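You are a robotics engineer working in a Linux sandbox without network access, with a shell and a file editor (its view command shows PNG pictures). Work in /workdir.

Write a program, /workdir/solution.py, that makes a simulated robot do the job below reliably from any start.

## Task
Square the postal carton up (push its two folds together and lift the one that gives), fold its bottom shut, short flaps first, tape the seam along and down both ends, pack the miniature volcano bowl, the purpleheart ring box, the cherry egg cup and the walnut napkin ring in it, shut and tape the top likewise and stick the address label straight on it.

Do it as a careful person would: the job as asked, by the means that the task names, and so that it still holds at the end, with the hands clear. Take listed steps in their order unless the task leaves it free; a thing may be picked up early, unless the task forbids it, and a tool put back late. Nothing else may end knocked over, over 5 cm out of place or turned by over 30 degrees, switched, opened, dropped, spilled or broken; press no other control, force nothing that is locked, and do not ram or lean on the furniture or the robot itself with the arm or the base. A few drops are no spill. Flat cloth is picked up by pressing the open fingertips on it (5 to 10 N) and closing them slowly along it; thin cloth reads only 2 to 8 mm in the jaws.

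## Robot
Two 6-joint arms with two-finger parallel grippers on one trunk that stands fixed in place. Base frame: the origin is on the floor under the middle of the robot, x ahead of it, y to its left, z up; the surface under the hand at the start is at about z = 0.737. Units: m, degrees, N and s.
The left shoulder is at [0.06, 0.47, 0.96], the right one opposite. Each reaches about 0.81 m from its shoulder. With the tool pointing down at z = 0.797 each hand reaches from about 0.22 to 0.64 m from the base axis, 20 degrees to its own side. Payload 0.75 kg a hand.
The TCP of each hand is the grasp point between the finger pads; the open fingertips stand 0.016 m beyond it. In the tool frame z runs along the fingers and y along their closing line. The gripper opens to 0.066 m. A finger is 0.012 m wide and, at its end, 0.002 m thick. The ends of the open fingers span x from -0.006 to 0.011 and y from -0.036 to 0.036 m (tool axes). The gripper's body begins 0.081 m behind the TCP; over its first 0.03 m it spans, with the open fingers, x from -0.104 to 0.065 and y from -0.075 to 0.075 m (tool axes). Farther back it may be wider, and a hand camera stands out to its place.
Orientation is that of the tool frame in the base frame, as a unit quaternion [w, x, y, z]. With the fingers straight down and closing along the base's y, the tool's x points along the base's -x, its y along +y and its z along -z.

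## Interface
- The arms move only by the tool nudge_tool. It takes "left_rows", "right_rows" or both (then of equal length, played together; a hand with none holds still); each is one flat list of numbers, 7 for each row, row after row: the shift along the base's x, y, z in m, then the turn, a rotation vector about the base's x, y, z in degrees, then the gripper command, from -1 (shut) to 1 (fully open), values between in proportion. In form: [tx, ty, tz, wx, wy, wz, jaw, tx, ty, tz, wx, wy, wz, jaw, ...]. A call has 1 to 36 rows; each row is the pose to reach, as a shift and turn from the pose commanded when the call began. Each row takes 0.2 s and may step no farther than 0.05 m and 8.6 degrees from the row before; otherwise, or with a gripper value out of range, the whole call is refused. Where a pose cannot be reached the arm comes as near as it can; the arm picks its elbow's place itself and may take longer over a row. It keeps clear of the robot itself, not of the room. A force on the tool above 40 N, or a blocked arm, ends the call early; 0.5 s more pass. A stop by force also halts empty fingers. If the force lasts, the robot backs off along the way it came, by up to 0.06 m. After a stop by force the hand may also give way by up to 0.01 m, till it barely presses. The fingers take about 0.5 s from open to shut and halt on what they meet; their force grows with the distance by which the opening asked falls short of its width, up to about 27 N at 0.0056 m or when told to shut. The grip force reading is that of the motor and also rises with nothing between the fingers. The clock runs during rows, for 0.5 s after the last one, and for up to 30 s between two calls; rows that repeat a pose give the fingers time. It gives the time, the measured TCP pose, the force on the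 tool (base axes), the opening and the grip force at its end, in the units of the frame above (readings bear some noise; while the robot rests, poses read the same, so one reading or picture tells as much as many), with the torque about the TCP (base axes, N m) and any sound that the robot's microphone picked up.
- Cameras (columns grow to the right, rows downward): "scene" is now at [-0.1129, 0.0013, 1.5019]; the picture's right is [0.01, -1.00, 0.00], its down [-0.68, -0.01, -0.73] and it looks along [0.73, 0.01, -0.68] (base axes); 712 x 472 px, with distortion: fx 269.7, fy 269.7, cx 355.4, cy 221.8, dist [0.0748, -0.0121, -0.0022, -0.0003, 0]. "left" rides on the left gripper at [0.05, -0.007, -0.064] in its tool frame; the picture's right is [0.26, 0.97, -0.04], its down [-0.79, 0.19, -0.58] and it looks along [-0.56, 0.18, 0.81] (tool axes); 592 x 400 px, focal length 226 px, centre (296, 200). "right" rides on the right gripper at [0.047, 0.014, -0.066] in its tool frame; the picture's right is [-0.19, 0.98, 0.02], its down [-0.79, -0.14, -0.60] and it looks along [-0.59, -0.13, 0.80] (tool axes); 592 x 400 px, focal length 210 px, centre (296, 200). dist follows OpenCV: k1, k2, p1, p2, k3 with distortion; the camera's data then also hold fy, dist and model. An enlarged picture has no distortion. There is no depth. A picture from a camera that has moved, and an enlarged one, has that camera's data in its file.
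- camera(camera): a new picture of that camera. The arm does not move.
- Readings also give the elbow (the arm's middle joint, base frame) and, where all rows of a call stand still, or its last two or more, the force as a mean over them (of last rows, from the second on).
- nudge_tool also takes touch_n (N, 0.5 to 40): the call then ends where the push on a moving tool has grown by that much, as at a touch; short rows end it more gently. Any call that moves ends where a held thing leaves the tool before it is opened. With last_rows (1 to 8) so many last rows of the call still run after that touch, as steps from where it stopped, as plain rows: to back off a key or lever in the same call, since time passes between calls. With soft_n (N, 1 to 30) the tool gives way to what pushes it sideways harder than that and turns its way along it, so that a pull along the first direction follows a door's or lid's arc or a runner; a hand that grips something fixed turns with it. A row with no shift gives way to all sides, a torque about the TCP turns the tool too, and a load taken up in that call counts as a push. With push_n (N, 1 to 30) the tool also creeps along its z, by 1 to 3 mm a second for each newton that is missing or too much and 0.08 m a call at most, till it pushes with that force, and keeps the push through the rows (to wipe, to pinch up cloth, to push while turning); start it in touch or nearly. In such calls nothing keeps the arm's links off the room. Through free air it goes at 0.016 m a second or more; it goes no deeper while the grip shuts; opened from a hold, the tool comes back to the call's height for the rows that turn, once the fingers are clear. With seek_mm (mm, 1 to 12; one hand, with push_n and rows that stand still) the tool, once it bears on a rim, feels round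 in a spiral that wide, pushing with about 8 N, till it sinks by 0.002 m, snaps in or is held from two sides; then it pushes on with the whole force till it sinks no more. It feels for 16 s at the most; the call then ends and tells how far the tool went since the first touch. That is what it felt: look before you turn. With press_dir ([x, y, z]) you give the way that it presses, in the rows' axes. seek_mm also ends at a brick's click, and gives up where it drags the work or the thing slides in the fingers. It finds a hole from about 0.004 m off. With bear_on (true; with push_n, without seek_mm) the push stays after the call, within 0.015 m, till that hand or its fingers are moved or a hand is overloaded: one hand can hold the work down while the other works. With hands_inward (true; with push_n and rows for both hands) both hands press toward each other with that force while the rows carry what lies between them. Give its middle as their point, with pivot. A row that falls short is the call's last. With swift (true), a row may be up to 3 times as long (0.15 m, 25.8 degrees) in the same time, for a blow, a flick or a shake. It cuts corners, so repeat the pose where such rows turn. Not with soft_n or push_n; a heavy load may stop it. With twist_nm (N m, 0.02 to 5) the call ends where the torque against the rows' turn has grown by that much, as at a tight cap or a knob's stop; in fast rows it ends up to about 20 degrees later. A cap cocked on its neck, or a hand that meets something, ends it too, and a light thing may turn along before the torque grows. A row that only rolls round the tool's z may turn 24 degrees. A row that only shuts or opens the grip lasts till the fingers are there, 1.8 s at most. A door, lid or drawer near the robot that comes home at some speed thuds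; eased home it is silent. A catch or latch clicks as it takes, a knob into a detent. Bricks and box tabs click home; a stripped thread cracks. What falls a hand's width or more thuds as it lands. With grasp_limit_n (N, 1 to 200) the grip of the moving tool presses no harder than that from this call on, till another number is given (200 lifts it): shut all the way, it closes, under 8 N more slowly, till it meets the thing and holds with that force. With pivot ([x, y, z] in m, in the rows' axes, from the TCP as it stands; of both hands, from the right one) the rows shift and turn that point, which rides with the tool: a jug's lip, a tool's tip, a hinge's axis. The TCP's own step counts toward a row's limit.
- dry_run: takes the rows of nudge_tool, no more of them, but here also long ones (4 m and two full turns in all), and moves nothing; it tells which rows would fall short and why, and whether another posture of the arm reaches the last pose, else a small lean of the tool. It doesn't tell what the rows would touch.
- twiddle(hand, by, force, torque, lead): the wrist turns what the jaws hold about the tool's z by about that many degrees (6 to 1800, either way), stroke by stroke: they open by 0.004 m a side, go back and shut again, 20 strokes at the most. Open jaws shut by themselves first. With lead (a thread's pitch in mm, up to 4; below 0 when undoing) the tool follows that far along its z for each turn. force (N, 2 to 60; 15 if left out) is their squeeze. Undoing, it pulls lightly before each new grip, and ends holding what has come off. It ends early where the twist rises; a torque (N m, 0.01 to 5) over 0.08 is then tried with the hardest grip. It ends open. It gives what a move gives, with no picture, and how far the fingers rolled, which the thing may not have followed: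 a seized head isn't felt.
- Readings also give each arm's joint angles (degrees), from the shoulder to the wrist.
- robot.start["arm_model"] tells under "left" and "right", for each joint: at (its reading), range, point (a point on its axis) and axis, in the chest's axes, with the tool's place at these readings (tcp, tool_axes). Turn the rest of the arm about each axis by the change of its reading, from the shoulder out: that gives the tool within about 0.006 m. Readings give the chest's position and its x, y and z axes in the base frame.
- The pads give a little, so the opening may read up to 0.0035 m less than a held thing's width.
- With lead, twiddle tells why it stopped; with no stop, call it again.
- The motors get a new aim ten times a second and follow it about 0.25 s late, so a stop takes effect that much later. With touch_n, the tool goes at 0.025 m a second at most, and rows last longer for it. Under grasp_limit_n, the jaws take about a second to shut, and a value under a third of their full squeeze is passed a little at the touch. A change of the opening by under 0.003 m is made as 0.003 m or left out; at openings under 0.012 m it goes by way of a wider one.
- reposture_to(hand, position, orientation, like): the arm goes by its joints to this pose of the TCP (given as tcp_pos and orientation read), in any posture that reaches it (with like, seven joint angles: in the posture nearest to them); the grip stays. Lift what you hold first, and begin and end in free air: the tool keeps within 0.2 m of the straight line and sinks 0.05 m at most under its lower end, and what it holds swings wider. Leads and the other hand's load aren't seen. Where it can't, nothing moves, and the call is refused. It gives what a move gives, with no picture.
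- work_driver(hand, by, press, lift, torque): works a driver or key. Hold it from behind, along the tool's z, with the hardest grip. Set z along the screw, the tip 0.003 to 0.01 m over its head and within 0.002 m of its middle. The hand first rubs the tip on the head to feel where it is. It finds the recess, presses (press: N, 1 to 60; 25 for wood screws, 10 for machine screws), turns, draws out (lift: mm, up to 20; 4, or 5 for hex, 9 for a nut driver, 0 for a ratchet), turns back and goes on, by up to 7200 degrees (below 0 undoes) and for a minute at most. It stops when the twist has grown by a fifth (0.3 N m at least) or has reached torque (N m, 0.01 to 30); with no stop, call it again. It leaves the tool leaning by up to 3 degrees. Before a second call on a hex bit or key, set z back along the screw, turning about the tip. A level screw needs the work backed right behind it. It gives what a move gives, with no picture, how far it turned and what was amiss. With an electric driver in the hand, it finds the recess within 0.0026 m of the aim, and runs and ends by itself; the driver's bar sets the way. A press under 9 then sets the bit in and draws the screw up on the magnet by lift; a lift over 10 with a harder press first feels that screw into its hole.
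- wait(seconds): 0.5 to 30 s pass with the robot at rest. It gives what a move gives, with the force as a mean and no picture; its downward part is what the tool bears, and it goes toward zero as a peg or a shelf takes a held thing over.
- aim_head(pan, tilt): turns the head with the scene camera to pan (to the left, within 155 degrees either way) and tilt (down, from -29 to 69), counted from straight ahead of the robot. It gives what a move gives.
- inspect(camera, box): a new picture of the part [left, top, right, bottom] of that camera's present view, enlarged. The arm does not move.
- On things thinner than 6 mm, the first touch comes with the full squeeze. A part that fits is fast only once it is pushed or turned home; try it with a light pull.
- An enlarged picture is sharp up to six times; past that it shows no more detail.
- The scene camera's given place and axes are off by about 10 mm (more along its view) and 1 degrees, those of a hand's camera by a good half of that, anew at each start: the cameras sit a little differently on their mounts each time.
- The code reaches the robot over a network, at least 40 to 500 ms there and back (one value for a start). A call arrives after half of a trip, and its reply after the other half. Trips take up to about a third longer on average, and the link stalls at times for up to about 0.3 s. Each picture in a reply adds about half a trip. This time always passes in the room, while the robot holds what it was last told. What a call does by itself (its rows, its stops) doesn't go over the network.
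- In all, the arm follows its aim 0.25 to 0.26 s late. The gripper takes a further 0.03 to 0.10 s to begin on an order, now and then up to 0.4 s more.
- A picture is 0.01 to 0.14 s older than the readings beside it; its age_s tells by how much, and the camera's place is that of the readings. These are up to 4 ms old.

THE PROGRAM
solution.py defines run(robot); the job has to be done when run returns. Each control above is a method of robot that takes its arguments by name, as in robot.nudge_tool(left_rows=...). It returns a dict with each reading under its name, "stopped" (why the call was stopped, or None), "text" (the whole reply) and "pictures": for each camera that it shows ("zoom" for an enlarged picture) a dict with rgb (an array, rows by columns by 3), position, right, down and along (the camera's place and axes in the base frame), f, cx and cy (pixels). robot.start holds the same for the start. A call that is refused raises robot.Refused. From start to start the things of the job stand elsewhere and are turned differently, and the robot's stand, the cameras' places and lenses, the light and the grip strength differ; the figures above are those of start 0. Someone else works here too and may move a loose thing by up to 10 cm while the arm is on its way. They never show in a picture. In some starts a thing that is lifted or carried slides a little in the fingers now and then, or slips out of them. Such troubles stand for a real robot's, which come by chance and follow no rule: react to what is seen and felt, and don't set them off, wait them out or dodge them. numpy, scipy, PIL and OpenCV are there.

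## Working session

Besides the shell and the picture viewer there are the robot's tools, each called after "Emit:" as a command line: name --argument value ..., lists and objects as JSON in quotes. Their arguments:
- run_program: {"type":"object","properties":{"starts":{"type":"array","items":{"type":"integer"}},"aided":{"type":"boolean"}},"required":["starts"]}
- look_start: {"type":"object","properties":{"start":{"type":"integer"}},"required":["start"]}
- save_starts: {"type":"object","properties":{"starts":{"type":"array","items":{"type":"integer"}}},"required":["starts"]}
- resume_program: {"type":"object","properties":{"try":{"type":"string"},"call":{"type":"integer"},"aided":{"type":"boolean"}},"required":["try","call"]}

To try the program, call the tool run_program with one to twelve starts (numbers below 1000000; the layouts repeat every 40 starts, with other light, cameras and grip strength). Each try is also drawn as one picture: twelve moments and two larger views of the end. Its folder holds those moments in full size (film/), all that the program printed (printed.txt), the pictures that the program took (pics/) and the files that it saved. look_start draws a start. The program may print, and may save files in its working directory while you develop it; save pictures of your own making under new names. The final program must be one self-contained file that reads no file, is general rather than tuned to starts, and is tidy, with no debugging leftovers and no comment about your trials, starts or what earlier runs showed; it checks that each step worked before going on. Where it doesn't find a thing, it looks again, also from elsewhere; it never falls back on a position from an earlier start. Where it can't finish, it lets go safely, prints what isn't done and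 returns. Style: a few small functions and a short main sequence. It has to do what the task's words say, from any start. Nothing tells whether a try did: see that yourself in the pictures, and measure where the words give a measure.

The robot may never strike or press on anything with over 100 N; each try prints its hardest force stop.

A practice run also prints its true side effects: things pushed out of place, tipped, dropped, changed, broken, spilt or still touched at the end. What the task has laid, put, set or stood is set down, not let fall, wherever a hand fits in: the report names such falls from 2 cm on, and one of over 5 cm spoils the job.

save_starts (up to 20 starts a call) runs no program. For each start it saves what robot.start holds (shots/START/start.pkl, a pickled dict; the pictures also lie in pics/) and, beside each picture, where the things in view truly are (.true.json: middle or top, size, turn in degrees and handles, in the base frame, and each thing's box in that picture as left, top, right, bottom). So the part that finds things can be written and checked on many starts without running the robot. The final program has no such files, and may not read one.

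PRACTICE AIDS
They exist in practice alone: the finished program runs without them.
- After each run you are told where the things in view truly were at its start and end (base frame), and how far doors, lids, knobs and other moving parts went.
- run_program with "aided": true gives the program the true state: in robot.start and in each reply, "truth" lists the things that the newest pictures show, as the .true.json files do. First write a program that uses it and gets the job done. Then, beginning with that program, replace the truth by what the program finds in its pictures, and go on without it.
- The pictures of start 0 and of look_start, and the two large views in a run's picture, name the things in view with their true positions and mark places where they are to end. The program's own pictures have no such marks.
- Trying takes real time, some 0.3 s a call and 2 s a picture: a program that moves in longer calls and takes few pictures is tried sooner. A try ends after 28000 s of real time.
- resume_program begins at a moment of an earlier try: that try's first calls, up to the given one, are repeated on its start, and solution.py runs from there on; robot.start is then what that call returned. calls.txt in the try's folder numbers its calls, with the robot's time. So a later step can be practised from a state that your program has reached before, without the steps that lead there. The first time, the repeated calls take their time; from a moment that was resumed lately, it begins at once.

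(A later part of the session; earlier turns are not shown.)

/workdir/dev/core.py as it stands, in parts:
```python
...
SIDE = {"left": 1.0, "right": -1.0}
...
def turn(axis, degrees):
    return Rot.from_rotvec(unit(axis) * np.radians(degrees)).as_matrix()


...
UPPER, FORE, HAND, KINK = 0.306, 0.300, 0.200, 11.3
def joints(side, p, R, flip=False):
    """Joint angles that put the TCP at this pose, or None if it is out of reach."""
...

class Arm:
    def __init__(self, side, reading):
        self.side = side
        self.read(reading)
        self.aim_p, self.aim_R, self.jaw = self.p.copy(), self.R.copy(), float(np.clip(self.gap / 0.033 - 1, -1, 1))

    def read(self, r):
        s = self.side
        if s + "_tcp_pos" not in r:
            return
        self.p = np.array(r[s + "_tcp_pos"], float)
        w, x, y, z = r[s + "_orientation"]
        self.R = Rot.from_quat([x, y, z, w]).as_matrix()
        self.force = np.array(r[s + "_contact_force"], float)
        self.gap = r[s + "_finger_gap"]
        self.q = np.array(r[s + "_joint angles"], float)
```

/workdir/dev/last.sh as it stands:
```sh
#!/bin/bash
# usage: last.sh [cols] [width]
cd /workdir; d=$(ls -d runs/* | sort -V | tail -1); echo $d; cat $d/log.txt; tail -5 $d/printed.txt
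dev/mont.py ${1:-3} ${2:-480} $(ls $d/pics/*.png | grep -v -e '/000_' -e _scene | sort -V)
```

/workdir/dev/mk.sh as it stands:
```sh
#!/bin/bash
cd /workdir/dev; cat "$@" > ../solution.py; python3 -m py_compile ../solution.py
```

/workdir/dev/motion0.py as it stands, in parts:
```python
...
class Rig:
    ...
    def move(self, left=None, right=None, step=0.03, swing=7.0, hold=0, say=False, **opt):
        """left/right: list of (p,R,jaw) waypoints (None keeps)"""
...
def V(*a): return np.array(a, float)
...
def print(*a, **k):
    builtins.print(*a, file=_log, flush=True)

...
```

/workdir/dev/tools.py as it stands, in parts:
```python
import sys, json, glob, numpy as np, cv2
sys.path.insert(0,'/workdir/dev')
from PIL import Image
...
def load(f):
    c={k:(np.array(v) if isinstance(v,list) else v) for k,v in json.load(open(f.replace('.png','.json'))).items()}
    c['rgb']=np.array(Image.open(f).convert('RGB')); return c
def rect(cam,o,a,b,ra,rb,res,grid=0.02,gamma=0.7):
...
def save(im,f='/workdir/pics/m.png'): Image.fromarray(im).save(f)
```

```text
truly, at the end (base frame, m): postal carton middle [0.473, -0.124, 0.737], turned -75.0 degrees; miniature volcano bowl middle [0.461, 0.034, 0.746], turned -83.0 degrees; postal carton inside top [0.43, -0.135, 0.814], turned -75.0 degrees; purpleheart ring box middle [0.295, 0.096, 0.756], turned -143.0 degrees; cherry egg cup middle [0.355, 0.146, 0.755], turned -115.0 degrees; walnut napkin ring middle [0.392, 0.043, 0.751], turned 124.0 degrees; address label middle [0.576, 0.11, 0.81], turned -76.0 degrees; postal carton back bottom flap middle [0.426, -0.291, 0.746], turned to 0.0 degrees (shut 90.0, open 0.0); jaw screw middle [0.359, 0.239, 0.769], turned -163.0 degrees; red hex key middle [0.542, 0.296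, 0.792], turned -73.0 degrees; jaw screw middle [0.403, 0.252, 0.769], turned -163.0 degrees; dovetail jaw middle [0.33, 0.486, 0.749], turned 9.0 degrees; jaw screw middle [0.446, 0.266, 0.769], turned -163.0 degrees; postal carton front bottom flap middle [0.387, -0.146, 0.737], turned to 0.0 degrees (shut 90.0, open 0.0); postal carton left bottom flap middle [0.384, -0.116, 0.743], turned to 0.0 degrees (shut 90.0, open 0.0); postal carton back wall middle [0.512, -0.268, 0.746], turned to 178.0 degrees (shut 90.0, open 0.0)
truly, parts that move: postal carton front bottom flap turns from 90 (shut) to 0 (open) degrees: 0 at the start, 0 to 0 on the way, 0 at the end; postal carton back bottom flap turns from 90 (shut) to 0 (open) degrees: 0 at the start, 0 to 0 on the way, 0 at the end; postal carton left bottom flap turns from 90 (shut) to 0 (open) degrees: 0 at the start, 0 to 0 on the way, 0 at the end; postal carton back wall turns from 90 (shut) to 0 (open) degrees: 178 at the start, 178 to 178 on the way, 178 at the end; postal carton left wall turns from 90 (shut) to 0 (open) degrees: 2 at the start, 2 to 2 on the way, 2 at the end; postal carton left top flap turns from 90 (shut) to 0 (open) degrees: 0 at the start, 0 to 0 on the way, 0 at the end; postal carton front top flap turns from 90 (shut) to 0 (open) degrees: 0 at the start, 0 to 0 on the way, 0 at the end; postal carton back top flap turns from 90 (shut) to 0 (open) degrees: 0 at the start, 0 to 0 on the way, 0 at the end

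start 8: the program ran to its end; ended at 66 s after 39 calls; force stops 0; side effects: none; picture: runs/007_start8/film.png
truly, at the start (base frame, m): postal carton middle [0.426, -0.071, 0.74], turned -60.0 degrees; miniature volcano bowl middle [0.369, 0.163, 0.749], turned -44.0 degrees; postal carton inside top [0.388, -0.093, 0.817], turned -60.0 degrees; purpleheart ring box middle [0.399, 0.245, 0.758], turned -89.0 degrees; cherry egg cup middle [0.306, 0.091, 0.758], turned -13.0 degrees; walnut napkin ring middle [0.281, 0.194, 0.754], turned 80.0 degrees; address label middle [0.526, 0.18, 0.814], turned -66.0 degrees; red hex key middle [0.493, 0.303, 0.796], turned -98.0 degrees; jaw screw middle [0.44, 0.311, 0.773], turned 172.0 degrees; jaw screw middle [0.394, 0.318, 0.773], turned 172.0 degrees; jaw screw middle [0.349, 0.325, 0.773], turned 172.0 degrees; label feeder middle [0.55, 0.191, 0.776], turned -66.0 degrees; screw rack middle [0.394, 0.318, 0.757], turned -98.0 degrees; jaw screw middle [0.303, 0.331, 0.773], turned 172.0 degrees; postal carton left bottom flap middle [0.338, -0.088, 0.747], turned to 0.0 degrees (shut 90.0, open 0.0); postal carton front bottom flap middle [0.35, -0.116, 0.74], turned to 0.0 degrees (shut 90.0, open 0.0)
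truly, at the end (base frame, m): postal carton middle [0.426, -0.071, 0.74], turned -60.0 degrees; miniature volcano bowl middle [0.369, 0.163, 0.749], turned -44.0 degrees; postal carton inside top [0.388, -0.093, 0.817], turned -60.0 degrees; purpleheart ring box middle [0.399, 0.245, 0.758], turned -89.0 degrees; cherry egg cup middle [0.306, 0.091, 0.758], turned -13.0 degrees; walnut napkin ring middle [0.281, 0.194, 0.754], turned 80.0 degrees; address label middle [0.526, 0.18, 0.814], turned -66.0 degrees; jaw screw middle [0.303, 0.331, 0.773], turned 172.0 degrees; jaw screw middle [0.349, 0.325, 0.773], turned 172.0 degrees; jaw screw middle [0.394, 0.318, 0.773], turned 172.0 degrees; red hex key middle [0.493, 0.303, 0.796], turned -98.0 degrees; screw rack middle [0.394, 0.318, 0.757], turned -98.0 degrees; jaw screw middle [0.44, 0.311, 0.773], turned 172.0 degrees; postal carton left wall middle [0.411, -0.045, 0.747], turned to 2.0 degrees (shut 90.0, open 0.0); postal carton back wall middle [0.502, -0.2, 0.749], turned to 178.0 degrees (shut 90.0, open 0.0); postal carton front top flap middle [0.503, -0.026, 0.74], turned to 0.0 degrees (shut 90.0, open 0.0)
truly, parts that move: postal carton left bottom flap turns from 90 (shut) to 0 (open) degrees: 0 at the start, 0 to 0 on the way, 0 at the end; postal carton front bottom flap turns from 90 (shut) to 0 (open) degrees: 0 at the start, 0 to 0 on the way, 0 at the end; postal carton left wall turns from 90 (shut) to 0 (open) degrees: 2 at the start, 2 to 2 on the way, 2 at the end; postal carton back bottom flap turns from 90 (shut) to 0 (open) degrees: 0 at the start, 0 to 0 on the way, 0 at the end; postal carton left top flap turns from 90 (shut) to 0 (open) degrees: 0 at the start, 0 to 0 on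 the way, 0 at the end; postal carton back wall turns from 90 (shut) to 0 (open) degrees: 178 at the start, 178 to 178 on the way, 178 at the end; postal carton front top flap turns from 90 (shut) to 0 (open) degrees: 0 at the start, 0 to 0 on the way, 0 at the end; postal carton back top flap turns from 90 (shut) to 0 (open) degrees: 0 at the start, 0 to 0 on the way, 0 at the end

start 11: the program ran to its end; ended at 65 s after 39 calls; force stops 0; side effects: none; picture: runs/007_start11/film.png
truly, at the start (base frame, m): miniature volcano bowl middle [0.407, 0.194, 0.75], turned -32.0 degrees; postal carton inside top [0.457, -0.085, 0.818], turned -111.0 degrees; purpleheart ring box middle [0.321, -0.002, 0.759], turned 169.0 degrees; cherry egg cup middle [0.407, 0.093, 0.759], turned -57.0 degrees; walnut napkin ring middle [0.47, 0.09, 0.755], turned -8.0 degrees; address label middle [0.586, 0.148, 0.815], turned -89.0 degrees; postal carton back bottom flap middle [0.363, -0.21, 0.751], turned to 0.0 degrees (shut 90.0, open 0.0); postal carton back wall middle [0.446, -0.241, 0.751], turned to 178.0 degrees (shut 90.0, open 0.0); postal carton front bottom flap middle [0.416, -0.07, 0.742], turned to 0.0 degrees (shut 90.0, open 0.0); postal carton left bottom flap middle [0.43, -0.043, 0.748], turned to 0.0 degrees (shut 90.0, open 0.0); jaw screw middle [0.384, 0.27, 0.774], turned -166.0 degrees; postal carton left wall middle [0.509, -0.073, 0.748], turned to 2.0 degrees (shut 90.0, open 0.0); postal carton back top flap middle [0.529, -0.272, 0.751], turned to 0.0 degrees (shut 90.0, open 0.0); postal carton front top flap middle [0.582, -0.132, 0.742], turned to 0.0 degrees (shut 90.0, open 0.0); postal carton left top flap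 middle [0.589, -0.102, 0.748], turned to 0.0 degrees (shut 90.0, open 0.0); screw rack middle [0.473, 0.292, 0.758], turned -76.0 degrees
truly, at the end (base frame, m): miniature volcano bowl middle [0.407, 0.194, 0.75], turned -32.0 degrees; postal carton inside top [0.457, -0.085, 0.818], turned -111.0 degrees; purpleheart ring box middle [0.321, -0.002, 0.759], turned 169.0 degrees; cherry egg cup middle [0.407, 0.093, 0.759], turned -57.0 degrees; walnut napkin ring middle [0.47, 0.09, 0.755], turned -8.0 degrees; address label middle [0.586, 0.148, 0.815], turned -89.0 degrees; red hex key middle [0.571, 0.315, 0.797], turned -76.0 degrees; jaw screw middle [0.473, 0.292, 0.774], turned -166.0 degrees; jaw screw middle [0.429, 0.281, 0.774], turned -166.0 degrees; jaw screw middle [0.518, 0.303, 0.774], turned -166.0 degrees; jaw screw middle [0.384, 0.27, 0.774], turned -166.0 degrees; screw rack middle [0.473, 0.292, 0.758], turned -76.0 degrees; postal carton back wall middle [0.446, -0.241, 0.751], turned to 178.0 degrees (shut 90.0, open 0.0); postal carton back bottom flap middle [0.363, -0.21, 0.751], turned to 0.0 degrees (shut 90.0, open 0.0); postal carton back top flap middle [0.529, -0.272, 0.751], turned to 0.0 degrees (shut 90.0, open 0.0); postal carton front bottom flap middle [0.416, -0.07, 0.742], turned to 0.0 degrees (shut 90.0, open 0.0)
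truly, parts that move: postal carton back bottom flap turns from 90 (shut) to 0 (open) degrees: 0 at the start, 0 to 0 on the way, 0 at the end; postal carton back wall turns from 90 (shut) to 0 (open) degrees: 178 at the start, 178 to 178 on the way, 178 at the end; postal carton front bottom flap turns from 90 (shut) to 0 (open) degrees: 0 at the start, 0 to 0 on the way, 0 at the end; postal carton left bottom flap turns from 90 (shut) to 0 (open) degrees: 0 at the start, 0 to 0 on the way, 0 at the end; postal carton left wall turns from 90 (shut) to 0 (open) degrees: 2 at the start, 2 to 2 on the way, 2 at the end; postal carton back top flap turns from 90 (shut) to 0 (open) degrees: 0 at the start, 0 to 0 on the way, 0 at the end; postal carton front top flap turns from 90 (shut) to 0 (open) degrees: 0 at the start, 0 to 0 on the way, 0 at the end; postal carton left top flap turns from 90 (shut) to 0 (open) degrees: 0 at the start, 0 to 0 on the way, 0 at the end

start 13: the program ran to its end; ended at 71 s after 39 calls; force stops 0; side effects: none; picture: runs/007_start13/film.png
truly, at the start (base frame, m): postal carton middle [0.37, -0.13, 0.74], turned -94.0 degrees; miniature volcano bowl middle [0.264, 0.101, 0.748], turned -169.0 degrees; postal carton inside top [0.325, -0.127, 0.816], turned -94.0 degrees; purpleheart ring box middle [0.643, -0.097, 0.757], turned 65.0 degrees; cherry egg cup middle [0.391, 0.122, 0.759], turned 98.0 degrees; walnut napkin ring middle [0.344, 0.066, 0.754], turned 83.0 degrees; address label middle [0.522, 0.084, 0.813], turned -81.0 degrees; jaw screw middle [0.366, 0.217, 0.772], turned -169.0 degrees; jaw screw middle [0.411, 0.225, 0.772], turned -169.0 degrees; postal carton back wall middle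 [0.36, -0.279, 0.749], turned to 178.0 degrees (shut 90.0, open 0.0); jaw screw middle [0.457, 0.234, 0.772], turned -169.0 degrees; postal carton left wall middle [0.372, -0.099, 0.746], turned to 2.0 degrees (shut 90.0, open 0.0); postal carton back top flap middle [0.449, -0.285, 0.749], turned to 0.0 degrees (shut 90.0, open 0.0); postal carton back bottom flap middle [0.271, -0.273, 0.749], turned to 0.0 degrees (shut 90.0, open 0.0); postal carton front top flap middle [0.458, -0.135, 0.74], turned to 0.0 degrees (shut 90.0, open 0.0); postal carton left top flap middle [0.456, -0.105, 0.746], turned to 0.0 degrees (shut 90.0, open 0.0)
truly, at the end (base frame, m): postal carton middle [0.37, -0.13, 0.74], turned -94.0 degrees; miniature volcano bowl middle [0.264, 0.101, 0.748], turned -169.0 degrees; postal carton inside top [0.325, -0.127, 0.816], turned -94.0 degrees; purpleheart ring box middle [0.643, -0.097, 0.757], turned 65.0 degrees; cherry egg cup middle [0.391, 0.122, 0.759], turned 98.0 degrees; walnut napkin ring middle [0.344, 0.066, 0.754], turned 83.0 degrees; address label middle [0.522, 0.084, 0.813], turned -81.0 degrees; jaw screw middle [0.366, 0.217, 0.772], turned -169.0 degrees; jaw screw middle [0.411, 0.225, 0.772], turned -169.0 degrees; dovetail jaw middle [0.274, 0.473, 0.751], turned 9.0 degrees; jaw screw middle [0.457, 0.234, 0.772], turned -169.0 degrees; screw rack middle [0.457, 0.234, 0.756], turned -79.0 degrees; postal carton left bottom flap middle [0.287, -0.094, 0.746], turned to 0.0 degrees (shut 90.0, open 0.0); postal carton front bottom flap middle [0.281, -0.124, 0.74], turned to 0.0 degrees (shut 90.0, open 0.0); red hex key middle [0.555, 0.252, 0.795], turned -79.0 degrees; postal carton left wall middle [0.372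, -0.099, 0.746], turned to 2.0 degrees (shut 90.0, open 0.0)
truly, parts that move: postal carton back wall turns from 90 (shut) to 0 (open) degrees: 178 at the start, 178 to 178 on the way, 178 at the end; postal carton left wall turns from 90 (shut) to 0 (open) degrees: 2 at the start, 2 to 2 on the way, 2 at the end; postal carton back top flap turns from 90 (shut) to 0 (open) degrees: 0 at the start, 0 to 0 on the way, 0 at the end; postal carton back bottom flap turns from 90 (shut) to 0 (open) degrees: 0 at the start, 0 to 0 on the way, 0 at the end; postal carton front top flap turns from 90 (shut) to 0 (open) degrees: 0 at the start, 0 to 0 on the way, 0 at the end; postal carton left top flap turns from 90 (shut) to 0 (open) degrees: 0 at the start, 0 to 0 on the way, 0 at the end; postal carton left bottom flap turns from 90 (shut) to 0 (open) degrees: 0 at the start, 0 to 0 on the way, 0 at the end; postal carton front bottom flap turns from 90 (shut) to 0 (open) degrees: 0 at the start, 0 to 0 on the way, 0 at the end

start 15: the program ran to its end; ended at 57 s after 39 calls; force stops 0; side effects: none; picture: runs/007_start15/film.png
truly, at the start (base frame, m): postal carton middle [0.386, -0.164, 0.743], turned 5.0 degrees; miniature volcano bowl middle [0.399, 0.034, 0.752], turned 169.0 degrees; postal carton inside top [0.39, -0.208, 0.82], turned 5.0 degrees; purpleheart ring box middle [0.372, 0.152, 0.762], turned 170.0 degrees; cherry egg cup middle [0.311, 0.004, 0.762], turned 22.0 degrees; walnut napkin ring middle [0.308, 0.147, 0.757], turned 29.0 degrees; address label middle [0.5, 0.074, 0.817], turned -90.0 degrees; postal carton left wall middle [0.356, -0.166, 0.75], turned to 2.0 degrees (shut 90.0, open 0.0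); postal carton left bottom flap middle [0.363, -0.251, 0.75], turned to 0.0 degrees (shut 90.0, open 0.0); postal carton front bottom flap middle [0.393, -0.252, 0.743], turned to 0.0 degrees (shut 90.0, open 0.0); postal carton left top flap middle [0.35, -0.081, 0.75], turned to 0.0 degrees (shut 90.0, open 0.0); postal carton front top flap middle [0.379, -0.075, 0.743], turned to 0.0 degrees (shut 90.0, open 0.0); postal carton back wall middle [0.536, -0.152, 0.752], turned to 178.0 degrees (shut 90.0, open 0.0); postal carton back bottom flap middle [0.543, -0.24, 0.752], turned to 0.0 degrees (shut 90.0, open 0.0); red tape gun middle [0.456, -0.381, 0.77], turned -22.0 degrees; red hex key middle [0.516, 0.214, 0.798], turned -117.0 degrees
truly, at the end (base frame, m): postal carton middle [0.386, -0.164, 0.743], turned 5.0 degrees; miniature volcano bowl middle [0.399, 0.034, 0.752], turned 169.0 degrees; postal carton inside top [0.39, -0.208, 0.82], turned 5.0 degrees; purpleheart ring box middle [0.372, 0.152, 0.762], turned 170.0 degrees; cherry egg cup middle [0.311, 0.004, 0.762], turned 22.0 degrees; walnut napkin ring middle [0.308, 0.147, 0.757], turned 29.0 degrees; address label middle [0.5, 0.074, 0.817], turned -90.0 degrees; jaw screw middle [0.344, 0.299, 0.775], turned 153.0 degrees; jaw screw middle [0.385, 0.279, 0.775], turned 153.0 degrees; jaw screw middle [0.426, 0.258, 0.775], turned 153.0 degrees; postal carton back wall middle [0.536, -0.152, 0.752], turned to 178.0 degrees (shut 90.0, open 0.0); screw rack middle [0.426, 0.258, 0.76], turned -117.0 degrees; postal carton back top flap middle [0.529, -0.063, 0.752], turned to 0.0 degrees (shut 90.0, open 0.0); postal carton left wall middle [0.356, -0.166, 0.75], turned to 2.0 degrees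 (shut 90.0, open 0.0); postal carton front top flap middle [0.379, -0.075, 0.743], turned to 0.0 degrees (shut 90.0, open 0.0); postal carton left top flap middle [0.35, -0.081, 0.75], turned to 0.0 degrees (shut 90.0, open 0.0)
truly, parts that move: postal carton left wall turns from 90 (shut) to 0 (open) degrees: 2 at the start, 2 to 2 on the way, 2 at the end; postal carton left bottom flap turns from 90 (shut) to 0 (open) degrees: 0 at the start, 0 to 0 on the way, 0 at the end; postal carton front bottom flap turns from 90 (shut) to 0 (open) degrees: 0 at the start, 0 to 0 on the way, 0 at the end; postal carton left top flap turns from 90 (shut) to 0 (open) degrees: 0 at the start, 0 to 0 on the way, 0 at the end; postal carton front top flap turns from 90 (shut) to 0 (open) degrees: 0 at the start, 0 to 0 on the way, 0 at the end; postal carton back wall turns from 90 (shut) to 0 (open) degrees: 178 at the start, 178 to 178 on the way, 178 at the end; postal carton back bottom flap turns from 90 (shut) to 0 (open) degrees: 0 at the start, 0 to 0 on the way, 0 at the end; postal carton back top flap turns from 90 (shut) to 0 (open) degrees: 0 at the start, 0 to 0 on the way, 0 at the end

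start 18: the program ran to its end; ended at 67 s after 39 calls; force stops 0; side effects: none; picture: runs/007_start18/film.png
truly, at the start (base frame, m): postal carton middle [0.412, -0.072, 0.746], turned -111.0 degrees; miniature volcano bowl middle [0.454, 0.081, 0.755], turned 130.0 degrees; postal carton inside top [0.37, -0.057, 0.822], turned -111.0 degrees; purpleheart ring box middle [0.403, 0.127, 0.764], turned -103.0 degrees; cherry egg cup middle [0.287, 0.081, 0.763], turned 120.0 degrees; walnut napkin ring middle [0.451, 0.211, 0.761], turned -16.0 degrees; address label middle [0.581, 0.16, 0.819], turned -106.0 degrees; postal carton back bottom flap middle [0.276, -0.181, 0.755], turned to 0.0 degrees (shut 90.0, open 0.0); postal carton back wall middle [0.359, -0.213, 0.755], turned to 178.0 degrees (shut 90.0, open 0.0); postal carton front bottom flap middle [0.329, -0.041, 0.746], turned to 0.0 degrees (shut 90.0, open 0.0); postal carton left bottom flap middle [0.343, -0.014, 0.752], turned to 0.0 degrees (shut 90.0, open 0.0); postal carton left wall middle [0.423, -0.044, 0.752], turned to 2.0 degrees (shut 90.0, open 0.0); jaw screw middle [0.369, 0.294, 0.778], turned -169.0 degrees; postal carton back top flap middle [0.442, -0.244, 0.755], turned to 0.0 degrees (shut 90.0, open 0.0); postal carton front top flap middle [0.495, -0.104, 0.746], turned to 0.0 degrees (shut 90.0, open 0.0); jaw screw middle [0.414, 0.303, 0.778], turned -169.0 degrees
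truly, at the end (base frame, m): postal carton middle [0.412, -0.072, 0.746], turned -111.0 degrees; miniature volcano bowl middle [0.454, 0.081, 0.755], turned 130.0 degrees; postal carton inside top [0.37, -0.057, 0.822], turned -111.0 degrees; purpleheart ring box middle [0.403, 0.127, 0.764], turned -103.0 degrees; cherry egg cup middle [0.287, 0.081, 0.763], turned 120.0 degrees; walnut napkin ring middle [0.451, 0.211, 0.761], turned -16.0 degrees; address label middle [0.581, 0.16, 0.819], turned -106.0 degrees; jaw screw middle [0.369, 0.294, 0.778], turned -169.0 degrees; jaw screw middle [0.414, 0.303, 0.778], turned -169.0 degrees; screw rack middle [0.459, 0.312, 0.762], turned -79.0 degrees; red hex key middle [0.557, 0.332, 0.801], turned -79.0 degrees; postal carton back bottom flap middle [0.276, -0.181, 0.755], turned to 0.0 degrees (shut 90.0, open 0.0); dovetail jaw middle [0.291, 0.53, 0.757], turned -14.0 degrees; postal carton back wall middle [0.359, -0.213, 0.755], turned to 178.0 degrees (shut 90.0, open 0.0); postal carton front bottom flap middle [0.329, -0.041, 0.746], turned to 0.0 degrees (shut 90.0, open 0.0); postal carton left bottom flap middle [0.343, -0.014, 0.752], turned to 0.0 degrees (shut 90.0, open 0.0)
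truly, parts that move: postal carton back bottom flap turns from 90 (shut) to 0 (open) degrees: 0 at the start, 0 to 0 on the way, 0 at the end; postal carton back wall turns from 90 (shut) to 0 (open) degrees: 178 at the start, 178 to 178 on the way, 178 at the end; postal carton front bottom flap turns from 90 (shut) to 0 (open) degrees: 0 at the start, 0 to 0 on the way, 0 at the end; postal carton left bottom flap turns from 90 (shut) to 0 (open) degrees: 0 at the start, 0 to 0 on the way, 0 at the end; postal carton left wall turns from 90 (shut) to 0 (open) degrees: 2 at the start, 2 to 2 on the way, 2 at the end; postal carton back top flap turns from 90 (shut) to 0 (open) degrees: 0 at the start, 0 to 0 on the way, 0 at the end; postal carton front top flap turns from 90 (shut) to 0 (open) degrees: 0 at the start, 0 to 0 on the way, 0 at the end; postal carton right bottom flap turns from 90 (shut) to 0 (open) degrees: -0 at the start, -0 to -0 on the way, -0 at the end
```

```bash
cd /workdir; ls runs; ls runs/007*/pics
```

```text
002_start1
003_start0
004_start0
005_start0
006_start0
007_start1
007_start11
007_start13
007_start15
007_start18
007_start2
007_start3
007_start4
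007_start5
007_start6
007_start7
007_start8
runs/007_start1/pics:
000_left.json
000_left.png
000_right.json
000_right.png
000_scene.json
000_scene.png
004_zoom.json
004_zoom.png
005_zoom.json
005_zoom.png
006_zoom.json
006_zoom.png
008_zoom.json
008_zoom.png
011_zoom.json
011_zoom.png
013_zoom.json
013_zoom.png
015_zoom.json
015_zoom.png
018_zoom.json
018_zoom.png

runs/007_start11/pics:
000_left.json
000_left.png
000_right.json
000_right.png
000_scene.json
000_scene.png
004_zoom.json
004_zoom.png
005_zoom.json
005_zoom.png
006_zoom.json
006_zoom.png
009_zoom.json
009_zoom.png
011_zoom.json
011_zoom.png
013_zoom.json
013_zoom.png
016_zoom.json
016_zoom.png
018_zoom.json
018_zoom.png

runs/007_start13/pics:
000_left.json
000_left.png
000_right.json
000_right.png
000_scene.json
000_scene.png
004_zoom.json
004_zoom.png
005_zoom.json
005_zoom.png
006_zoom.json
006_zoom.png
009_zoom.json
009_zoom.png
011_zoom.json
011_zoom.png
014_zoom.json
014_zoom.png
016_zoom.json
016_zoom.png
019_zoom.json
019_zoom.png

runs/007_start15/pics:
000_left.json
000_left.png
000_right.json
000_right.png
000_scene.json
000_scene.png
004_zoom.json
004_zoom.png
005_zoom.json
005_zoom.png
006_zoom.json
006_zoom.png
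008_zoom.json
008_zoom.png
011_zoom.json
011_zoom.png
013_zoom.json
013_zoom.png
015_zoom.json
015_zoom.png
018_zoom.json
018_zoom.png

runs/007_start18/pics:
000_left.json
000_left.png
000_right.json
000_right.png
000_scene.json
000_scene.png
004_zoom.json
004_zoom.png
005_zoom.json
005_zoom.png
006_zoom.json
006_zoom.png
009_zoom.json
009_zoom.png
011_zoom.json
011_zoom.png
013_zoom.json
013_zoom.png
016_zoom.json
016_zoom.png
019_zoom.json
019_zoom.png

runs/007_start2/pics:
000_left.json
000_left.png
000_right.json
000_right.png
000_scene.json
000_scene.png
004_zoom.json
004_zoom.png
005_zoom.json
005_zoom.png
006_zoom.json
006_zoom.png
009_zoom.json
009_zoom.png
011_zoom.json
011_zoom.png
013_zoom.json
013_zoom.png
016_zoom.json
016_zoom.png
018_zoom.json
018_zoom.png

runs/007_start3/pics:
000_left.json
000_left.png
000_right.json
000_right.png
000_scene.json
000_scene.png
003_zoom.json
003_zoom.png
004_zoom.json
004_zoom.png
005_zoom.json
005_zoom.png
007_zoom.json
007_zoom.png
009_zoom.json
009_zoom.png
012_zoom.json
012_zoom.png
014_zoom.json
014_zoom.png
016_zoom.json
016_zoom.png

runs/007_start4/pics:
000_left.json
000_left.png
000_right.json
000_right.png
000_scene.json
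000_scene.png
004_zoom.json
004_zoom.png
005_zoom.json
005_zoom.png
006_zoom.json
006_zoom.png
009_zoom.json
009_zoom.png
011_zoom.json
011_zoom.png
013_zoom.json
013_zoom.png
016_zoom.json
016_zoom.png
019_zoom.json
019_zoom.png

runs/007_start5/pics:
000_left.json
000_left.png
000_right.json
000_right.png
000_scene.json
000_scene.png
004_zoom.json
004_zoom.png
005_zoom.json
005_zoom.png
006_zoom.json
006_zoom.png
009_zoom.json
009_zoom.png
011_zoom.json
011_zoom.png
013_zoom.json
013_zoom.png
016_zoom.json
016_zoom.png
019_zoom.json
019_zoom.png

runs/007_start6/pics:
000_left.json
000_left.png
000_right.json
000_right.png
000_scene.json
000_scene.png
004_zoom.json
004_zoom.png
005_zoom.json
005_zoom.png
006_zoom.json
006_zoom.png
009_zoom.json
009_zoom.png
011_zoom.json
011_zoom.png
013_zoom.json
013_zoom.png
016_zoom.json
016_zoom.png
018_zoom.json
018_zoom.png

runs/007_start7/pics:
000_left.json
000_left.png
000_right.json
000_right.png
000_scene.json
000_scene.png
004_zoom.json
004_zoom.png
005_zoom.json
005_zoom.png
006_zoom.json
006_zoom.png
009_zoom.json
009_zoom.png
011_zoom.json
011_zoom.png
014_zoom.json
014_zoom.png
016_zoom.json
016_zoom.png
019_zoom.json
019_zoom.png

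runs/007_start8/pics:
000_left.json
000_left.png
000_right.json
000_right.png
000_scene.json
000_scene.png
004_zoom.json
004_zoom.png
005_zoom.json
005_zoom.png
006_zoom.json
006_zoom.png
009_zoom.json
009_zoom.png
011_zoom.json
011_zoom.png
013_zoom.json
013_zoom.png
016_zoom.json
016_zoom.png
018_zoom.json
018_zoom.png
```

```bash
cd /workdir; cat > /tmp/t.py <<'EOF'
import sys,pickle; sys.path.insert(0,'/workdir/dev')
from tools import *
ims=[]
for s in (1,2,3,4,5,6,7,8,11,13,15,18):
    D=pickle.load(open(f'runs/007_start{s}/data.pkl','rb')); T=D['truth']['cherry egg cup']['foot_top_z'][0]
    c=D['data'][1]['pic']
    im=rect(c,np.array([0,0,T+.01]),-Y,-X,(-.36,.62),(-.82,-.12),.0025,grid=0.1); cv2.putText(im,str(s),(350,270),0,.7,(255,255,255)); ims.append(im)
    print(s,T,[(k[:9],t['centre'],t['size'],t['yaw']) for k,t in D['truth'].items() if 'gun' in k or 'feeder' in k])
save(np.vstack([np.hstack(ims[i:i+4]) for i in (0,4,8)]))
EOF
python3 /tmp/t.py
cat > /tmp/t2.py <<'EOF'
import sys,pickle; sys.path.insert(0,'/workdir/dev')
from core import *
np.set_printoptions(precision=2,suppress=True,linewidth=200)
I=[0,1,3,4,5,6]
for s in (1,2,3,4,5):
    D=pickle.load(open(f'runs/007_start{s}/data.pkl','rb'))
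    M=[d for d in D['data'] if 'r' in d]
    for side in SIDE:
        qc=np.array([joints(side,*d['aim'][side]) for d in M])[:,I]
        A=[Arm(side,d['r']) for d in M]
        qm=np.array([joints(side,a.p,a.R) for a in A])[:,I]
        e=(qc-qm)[1:]; dq=np.diff(qc,axis=0)
        out=[]
        for j in range(6):
            m=abs(dq[:,j])>2
            B=np.c_[np.sign(dq[m,j]),np.ones(m.sum())]; x=np.linalg.lstsq(B,e[m,j],rcond=None)[0]
            out.append(f"{x[0]:.2f}{x[1]:+.2f}~{np.std(B@x-e[m,j]):.2f}")
        print(s,side[0],' | '.join(out))
EOF
python3 /tmp/t2.py
```

```text
1 0.742 [('label fee', [0.589, 0.171, 0.78], [0.12, 0.118, 0.075], -98.0), ('tape gun', [0.505, -0.38, 0.771], [0.307, 0.125, 0.058], -14.0)]
2 0.732 [('label fee', [0.556, 0.139, 0.769], [0.12, 0.118, 0.075], -113.0), ('tape gun', [0.488, -0.384, 0.761], [0.307, 0.125, 0.058], 50.0)]
3 0.742 [('tape gun', [0.384, -0.526, 0.771], [0.307, 0.125, 0.058], 11.0)]
4 0.741 [('label fee', [0.635, 0.066, 0.778], [0.12, 0.118, 0.075], -100.0)]
5 0.732 [('label fee', [0.641, 0.194, 0.769], [0.12, 0.118, 0.075], -100.0), ('tape gun', [0.461, -0.348, 0.761], [0.307, 0.125, 0.058], 6.0)]
6 0.742 [('label fee', [0.641, 0.062, 0.78], [0.12, 0.118, 0.075], -95.0), ('tape gun', [0.477, -0.479, 0.771], [0.307, 0.125, 0.058], 37.0)]
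7 0.735 [('label fee', [0.601, 0.116, 0.773], [0.12, 0.118, 0.075], -76.0)]
8 0.739 [('label fee', [0.55, 0.191, 0.776], [0.12, 0.118, 0.075], -66.0), ('tape gun', [0.559, -0.393, 0.768], [0.307, 0.125, 0.058], 4.0)]
11 0.74 [('label fee', [0.612, 0.149, 0.777], [0.12, 0.118, 0.075], -89.0), ('tape gun', [0.559, -0.409, 0.769], [0.307, 0.125, 0.058], -5.0)]
13 0.738 [('label fee', [0.548, 0.088, 0.775], [0.12, 0.118, 0.075], -81.0)]
15 0.741 [('tape gun', [0.456, -0.381, 0.77], [0.307, 0.125, 0.058], -22.0), ('label fee', [0.526, 0.074, 0.779], [0.12, 0.118, 0.075], -90.0)]
18 0.744 [('label fee', [0.606, 0.153, 0.781], [0.12, 0.118, 0.075], -106.0), ('tape gun', [0.492, -0.449, 0.773], [0.307, 0.125, 0.058], 5.0)]Traceback (most recent call last):
  File "/tmp/t2.py", line 9, in <module>
    qc=np.array([joints(side,*d['aim'][side]) for d in M])[:,I]
       ~~~~~~~~^^^^^^^^^^^^^^^^^^^^^^^^^^^^^^^^^^^^^^^^^^^
ValueError: setting an array element with a sequence. The requested array has an inhomogeneous shape after 1 dimensions. The detected shape was (30,) + inhomogeneous part.
```

View /workdir/pics/m.png

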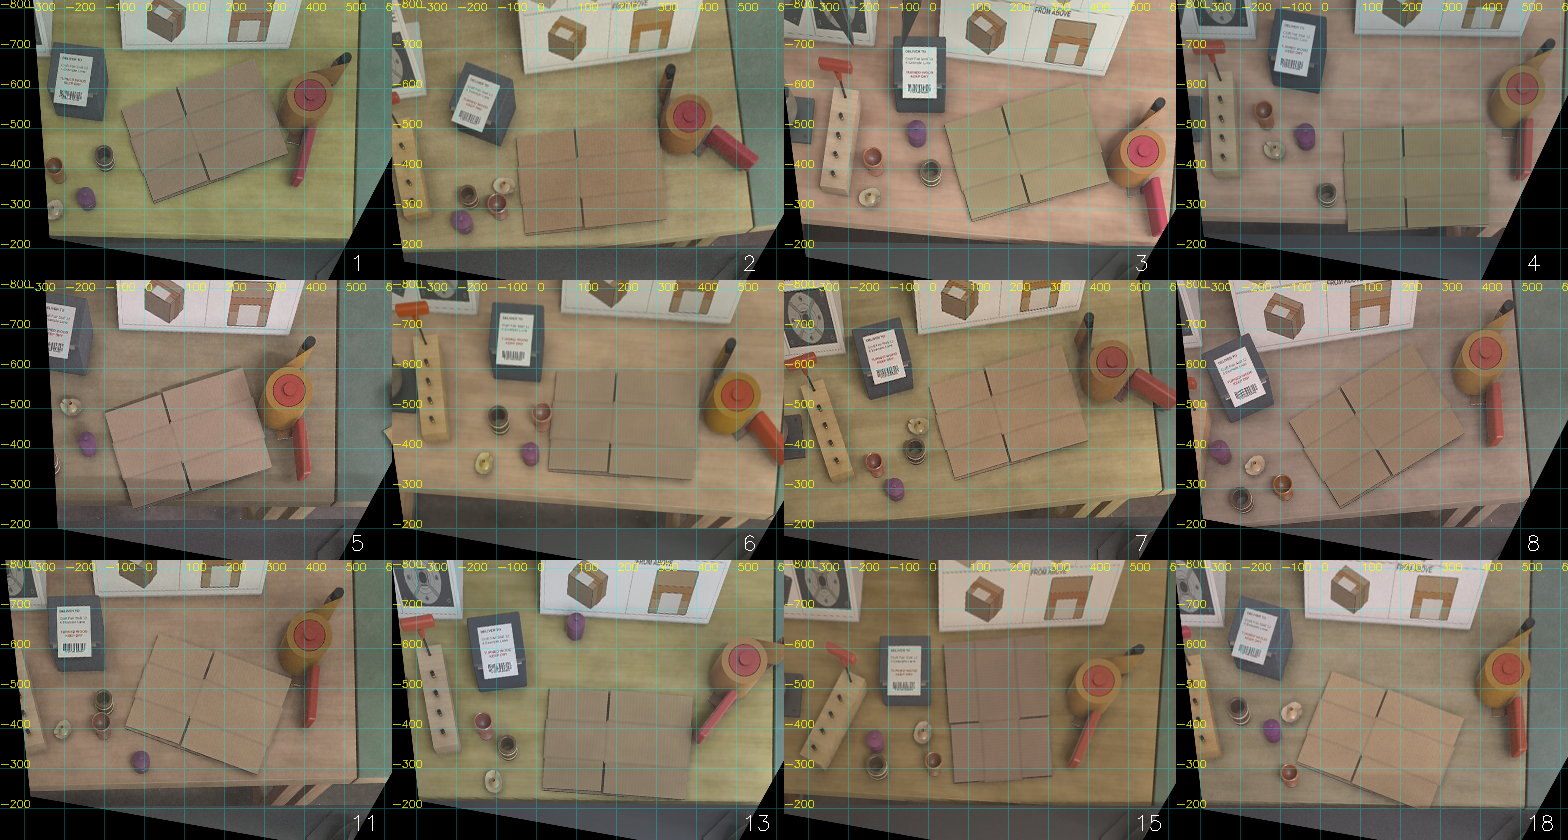

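```bash
cd /workdir; cat > /tmp/t2.py <<'EOF'
import sys,pickle; sys.path.insert(0,'/workdir/dev')
from core import *
np.set_printoptions(precision=2,suppress=True,linewidth=200)
I=[0,1,3,4,5,6]
def J(side,p,R):
    q0=joints(side,p,R)[I]; cols=[]
    for k in range(3): cols.append((joints(side,p+1e-5*np.eye(3)[k],R)[I]-q0)/1e-5)
    for k in range(3): cols.append((joints(side,p,Rot.from_rotvec(1e-5*np.eye(3)[k]).as_matrix()@R)[I]-q0)/1e-5)
    return np.linalg.inv(np.radians(np.array(cols).T))
for s in (1,2,3,4,5):
    D=pickle.load(open(f'runs/007_start{s}/data.pkl','rb'))
    M=[d for d in D['data'] if 'r' in d][6:]
    for side in SIDE:
        qc=np.array([joints(side,*d['aim'][side]) for d in M])[:,I]
        A=[Arm(side,d['r']) for d in M]
        qm=np.array([joints(side,a.p,a.R) for a in A])[:,I]
        tau=-np.array([J(side,a.p,a.R).T@np.r_[a.force,d['r'][side+'_moment']] for a,d in zip(A,M)])[1:]
        e=(qc-qm)[1:]; dq=np.diff(qc,axis=0)
        out=[]
        for j in range(6):
            m=abs(dq[:,j])>2
            B=np.c_[np.sign(dq[m,j]),np.ones(m.sum())]; x=np.linalg.lstsq(B,e[m,j],rcond=None)[0]; t=np.linalg.lstsq(B,tau[m,j],rcond=None)[0]
            k=np.polyfit(np.radians(e[:,j]),tau[:,j],1)
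            out.append(f"{x[0]:.2f}{x[1]:+.2f}~{np.std(B@x-e[m,j]):.2f} t{t[0]:.2f}{t[1]:+.2f} K{k[0]:.0f}" if side=='right' else f"t{t[0]:.2f}{t[1]:+.2f}")
        print(s,side[0],' | '.join(out))
        if s==1 and side=='right':
            for i in range(9): print(dq[i],e[i],tau[i])
EOF
python3 /tmp/t2.py; grep -h '!' runs/007_start1/log.txt | cut -c1-300; python3 -c "
import pickle
D=pickle.load(open('/workdir/runs/007_start1/data.pkl','rb'))
M=[d for d in D['data'] if 'r' in d]
print(M[3]['r']['text'])"
```

```text
1 l t0.03+0.06 | t-0.10-0.14 | t1.32+0.23 | t0.01+0.05 | t-0.68+0.04 | t0.05-0.01
clock: 14.5
left_tcp_pos: [0.4971, -0.051, 0.8921]
left_orientation: [-0.002, -0.004, 0.954, -0.299]
left_contact_force: [-3.9, 3.6, 0.4]
left_moment: [-0.05, -0.02, -0.04]
left_finger_gap: 0.066
left_grip_force: 0.0
left_joint angles: [42.9, 67.4, 0.0, 15.8, 26.0, 73.4, 41.0]
left_elbow: [0.28, 0.266, 1.02]
left hand out of reach, approached as far as the arm can: row 4 (row 4: joint 2 at its end (1 is at the shoulder); short by 0.004 m and 0.0 degrees)
right_tcp_pos: [0.4955, -0.2128, 0.8931]
right_orientation: [-0.009, 0.005, 0.975, 0.22]
right_contact_force: [6.7, 2.3, -0.3]
right_moment: [-0.06, 0.05, 0.01]
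right_finger_gap: 0.066
right_grip_force: 0.0
right_joint angles: [21.4, 28.8, 0.0, 85.0, 27.7, 60.5, 9.2]
right_elbow: [0.243, -0.398, 1.1942]
left joints allow a turn about the tool's z of: [210.0, -130.0]
right joints allow a turn about the tool's z of: [160.0, -180.0]
chest position: [-0.0001, 0.0001, 0.9601]
chest axes: [[1.0, 0.0, 0.0], [0.0, 1.0, 0.0], [0.0, 0.0, 1.0]]
head pan, tilt: [-9.9, 52.0]Traceback (most recent call last):
  File "/tmp/t2.py", line 16, in <module>
    qm=np.array([joints(side,a.p,a.R) for a in A])[:,I]
       ~~~~~~~~^^^^^^^^^^^^^^^^^^^^^^^^^^^^^^^^^^^
ValueError: setting an array element with a sequence. The requested array has an inhomogeneous shape after 1 dimensions. The detected shape was (24,) + inhomogeneous part.
```

```bash
cd /workdir/dev
python3 - <<'EOF'
s=open('core.py').read()
s=s.replace('''

class Arm:''','''

def tool_pose(side, q):
    """Pose of the TCP at these joint angles."""
    s = -SIDE[side]
    upper = turn(Z, s * q[0]) @ turn(Y, q[1] + KINK)
    fore = upper @ turn(Y, q[3] - KINK - 90)
    R = fore @ Rot.from_euler("XYX", [s * q[4], q[5], s * q[6]], degrees=True).as_matrix() @ np.array([[0, 0, 1], [0, 1, 0], [-1, 0, 0.]])
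    return np.array([0.06, 0.47 * SIDE[side], 0.96]) + UPPER * upper[:, 2] + FORE * fore[:, 0] + HAND * R[:, 2], R


class Arm:''')
open('core.py','w').write(s)
EOF
cat > e3.py <<'EOF'
import pickle
def run(robot):
    g = Rig(robot); data=[]
    def mv(**k):
        r=g.move(**k)
        data.append(dict(r={a:b for a,b in r.items() if a!='pictures'},aim={a.side:(a.aim_p,a.aim_R) for a in (g.left,g.right)}))
    rng=np.random.default_rng(1)
    for i in range(14):
        Q={a.side:V(15,0,0,85,0,70,0)+rng.uniform(-1,1,7)*V(20,22,0,15,40,25,50) for a in (g.left,g.right)}
        mv(**{s:tool_pose(s,q) for s,q in Q.items()},step=[.04,.01][i%2])
        mv(left=(None,),right=(None,),hold=3)
        mv(**{s:tool_pose(s,q+rng.uniform(-2,2,7)) for s,q in Q.items()},hold=2)
    pickle.dump(dict(data=data,truth=g.truth,start=robot.start),open('data.pkl','wb'))
EOF
./mk.sh core.py motion0.py e3.py
```

```text
(no output)
```

Emit:
run_program --starts '[4,5]' --aided true

```text
start 4: the program ran to its end; ended at 108 s after 44 calls; force stops 0; side effects: none; picture: runs/008_start4/film.png
truly, at the start (base frame, m): postal carton middle [0.36, -0.157, 0.742], turned -87.0 degrees; miniature volcano bowl middle [0.427, 0.125, 0.752], turned -98.0 degrees; postal carton inside top [0.316, -0.159, 0.819], turned -87.0 degrees; purpleheart ring box middle [0.455, 0.048, 0.762], turned -19.0 degrees; cherry egg cup middle [0.503, 0.149, 0.759], turned 61.0 degrees; walnut napkin ring middle [0.312, -0.008, 0.757], turned 141.0 degrees; address label middle [0.61, 0.07, 0.816], turned -100.0 degrees; jaw screw middle [0.39, 0.246, 0.775], turned -177.0 degrees; jaw screw middle [0.436, 0.248, 0.775], turned -177.0 degrees; jaw screw middle [0.482,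 0.251, 0.775], turned -177.0 degrees; screw rack middle [0.482, 0.251, 0.759], turned -87.0 degrees; jaw screw middle [0.528, 0.254, 0.775], turned -177.0 degrees; postal carton left bottom flap middle [0.274, -0.132, 0.749], turned to 0.0 degrees (shut 90.0, open 0.0); red hex key middle [0.581, 0.257, 0.798], turned -87.0 degrees; postal carton left wall middle [0.358, -0.127, 0.749], turned to 2.0 degrees (shut 90.0, open 0.0); postal carton front bottom flap middle [0.271, -0.162, 0.742], turned to 0.0 degrees (shut 90.0, open 0.0)
truly, at the end (base frame, m): postal carton middle [0.36, -0.157, 0.742], turned -87.0 degrees; miniature volcano bowl middle [0.427, 0.125, 0.752], turned -98.0 degrees; postal carton inside top [0.316, -0.159, 0.819], turned -87.0 degrees; purpleheart ring box middle [0.455, 0.048, 0.762], turned -19.0 degrees; cherry egg cup middle [0.503, 0.149, 0.759], turned 61.0 degrees; walnut napkin ring middle [0.312, -0.008, 0.757], turned 141.0 degrees; address label middle [0.61, 0.07, 0.816], turned -100.0 degrees; red hex key middle [0.581, 0.257, 0.798], turned -87.0 degrees; jaw screw middle [0.436, 0.248, 0.775], turned -177.0 degrees; jaw screw middle [0.39, 0.246, 0.775], turned -177.0 degrees; jaw screw middle [0.482, 0.251, 0.775], turned -177.0 degrees; jaw screw middle [0.528, 0.254, 0.775], turned -177.0 degrees; screw rack middle [0.482, 0.251, 0.759], turned -87.0 degrees; dovetail jaw middle [0.423, 0.479, 0.754], turned -16.0 degrees; label feeder middle [0.635, 0.066, 0.778], turned -100.0 degrees; dovetail jaw middle [0.339, 0.509, 0.754], turned 47.0 degrees
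truly, parts that move: postal carton left bottom flap turns from 90 (shut) to 0 (open) degrees: 0 at the start, 0 to 0 on the way, 0 at the end; postal carton left wall turns from 90 (shut) to 0 (open) degrees: 2 at the start, 2 to 2 on the way, 2 at the end; postal carton front bottom flap turns from 90 (shut) to 0 (open) degrees: 0 at the start, 0 to 0 on the way, 0 at the end; postal carton back top flap turns from 90 (shut) to 0 (open) degrees: 0 at the start, 0 to 0 on the way, 0 at the end; postal carton back wall turns from 90 (shut) to 0 (open) degrees: 178 at the start, 178 to 178 on the way, 178 at the end; postal carton front top flap turns from 90 (shut) to 0 (open) degrees: 0 at the start, 0 to 0 on the way, 0 at the end; postal carton left top flap turns from 90 (shut) to 0 (open) degrees: 0 at the start, 0 to 0 on the way, 0 at the end; postal carton back bottom flap turns from 90 (shut) to 0 (open) degrees: 0 at the start, 0 to 0 on the way, 0 at the end

start 5: the program ran to its end; ended at 107 s after 44 calls; force stops 0; side effects: none; picture: runs/008_start5/film.png
truly, at the start (base frame, m): postal carton middle [0.396, -0.035, 0.734], turned -73.0 degrees; miniature volcano bowl middle [0.499, 0.179, 0.743], turned -91.0 degrees; postal carton inside top [0.353, -0.048, 0.81], turned -73.0 degrees; purpleheart ring box middle [0.402, 0.139, 0.753], turned 153.0 degrees; cherry egg cup middle [0.471, 0.268, 0.753], turned 171.0 degrees; walnut napkin ring middle [0.358, 0.233, 0.748], turned 145.0 degrees; address label middle [0.616, 0.198, 0.807], turned -100.0 degrees; red hex key middle [0.52, 0.393, 0.789], turned -74.0 degrees; jaw screw middle [0.38, 0.352, 0.766], turned -164.0 degrees; jaw screw middle [0.424,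 0.365, 0.766], turned -164.0 degrees; jaw screw middle [0.336, 0.339, 0.766], turned -164.0 degrees; jaw screw middle [0.468, 0.378, 0.766], turned -164.0 degrees; screw rack middle [0.424, 0.365, 0.75], turned -74.0 degrees; postal carton left bottom flap middle [0.306, -0.03, 0.74], turned to 0.0 degrees (shut 90.0, open 0.0); postal carton front bottom flap middle [0.311, -0.06, 0.734], turned to 0.0 degrees (shut 90.0, open 0.0); label feeder middle [0.641, 0.194, 0.769], turned -100.0 degrees
truly, at the end (base frame, m): postal carton middle [0.396, -0.035, 0.734], turned -73.0 degrees; miniature volcano bowl middle [0.499, 0.179, 0.743], turned -91.0 degrees; postal carton inside top [0.353, -0.048, 0.81], turned -73.0 degrees; purpleheart ring box middle [0.402, 0.139, 0.753], turned 153.0 degrees; cherry egg cup middle [0.471, 0.268, 0.753], turned 171.0 degrees; walnut napkin ring middle [0.358, 0.233, 0.748], turned 145.0 degrees; address label middle [0.616, 0.198, 0.807], turned -100.0 degrees; red hex key middle [0.52, 0.393, 0.789], turned -74.0 degrees; jaw screw middle [0.38, 0.352, 0.766], turned -164.0 degrees; jaw screw middle [0.424, 0.365, 0.766], turned -164.0 degrees; jaw screw middle [0.336, 0.339, 0.766], turned -164.0 degrees; jaw screw middle [0.468, 0.378, 0.766], turned -164.0 degrees; screw rack middle [0.424, 0.365, 0.75], turned -74.0 degrees; label feeder middle [0.641, 0.194, 0.769], turned -100.0 degrees; postal carton left top flap middle [0.469, 0.018, 0.74], turned to 0.0 degrees (shut 90.0, open 0.0); postal carton left wall middle [0.388, -0.006, 0.74], turned to 2.0 degrees (shut 90.0, open 0.0)
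truly, parts that move: postal carton left bottom flap turns from 90 (shut) to 0 (open) degrees: 0 at the start, 0 to 0 on the way, 0 at the end; postal carton front bottom flap turns from 90 (shut) to 0 (open) degrees: 0 at the start, 0 to 0 on the way, 0 at the end; postal carton back wall turns from 90 (shut) to 0 (open) degrees: 178 at the start, 178 to 178 on the way, 178 at the end; postal carton back bottom flap turns from 90 (shut) to 0 (open) degrees: 0 at the start, 0 to 0 on the way, 0 at the end; postal carton back top flap turns from 90 (shut) to 0 (open) degrees: 0 at the start, 0 to 0 on the way, 0 at the end; postal carton front top flap turns from 90 (shut) to 0 (open) degrees: 0 at the start, 0 to 0 on the way, 0 at the end; postal carton left wall turns from 90 (shut) to 0 (open) degrees: 2 at the start, 2 to 2 on the way, 2 at the end; postal carton left top flap turns from 90 (shut) to 0 (open) degrees: 0 at the start, 0 to 0 on the way, 0 at the end
```

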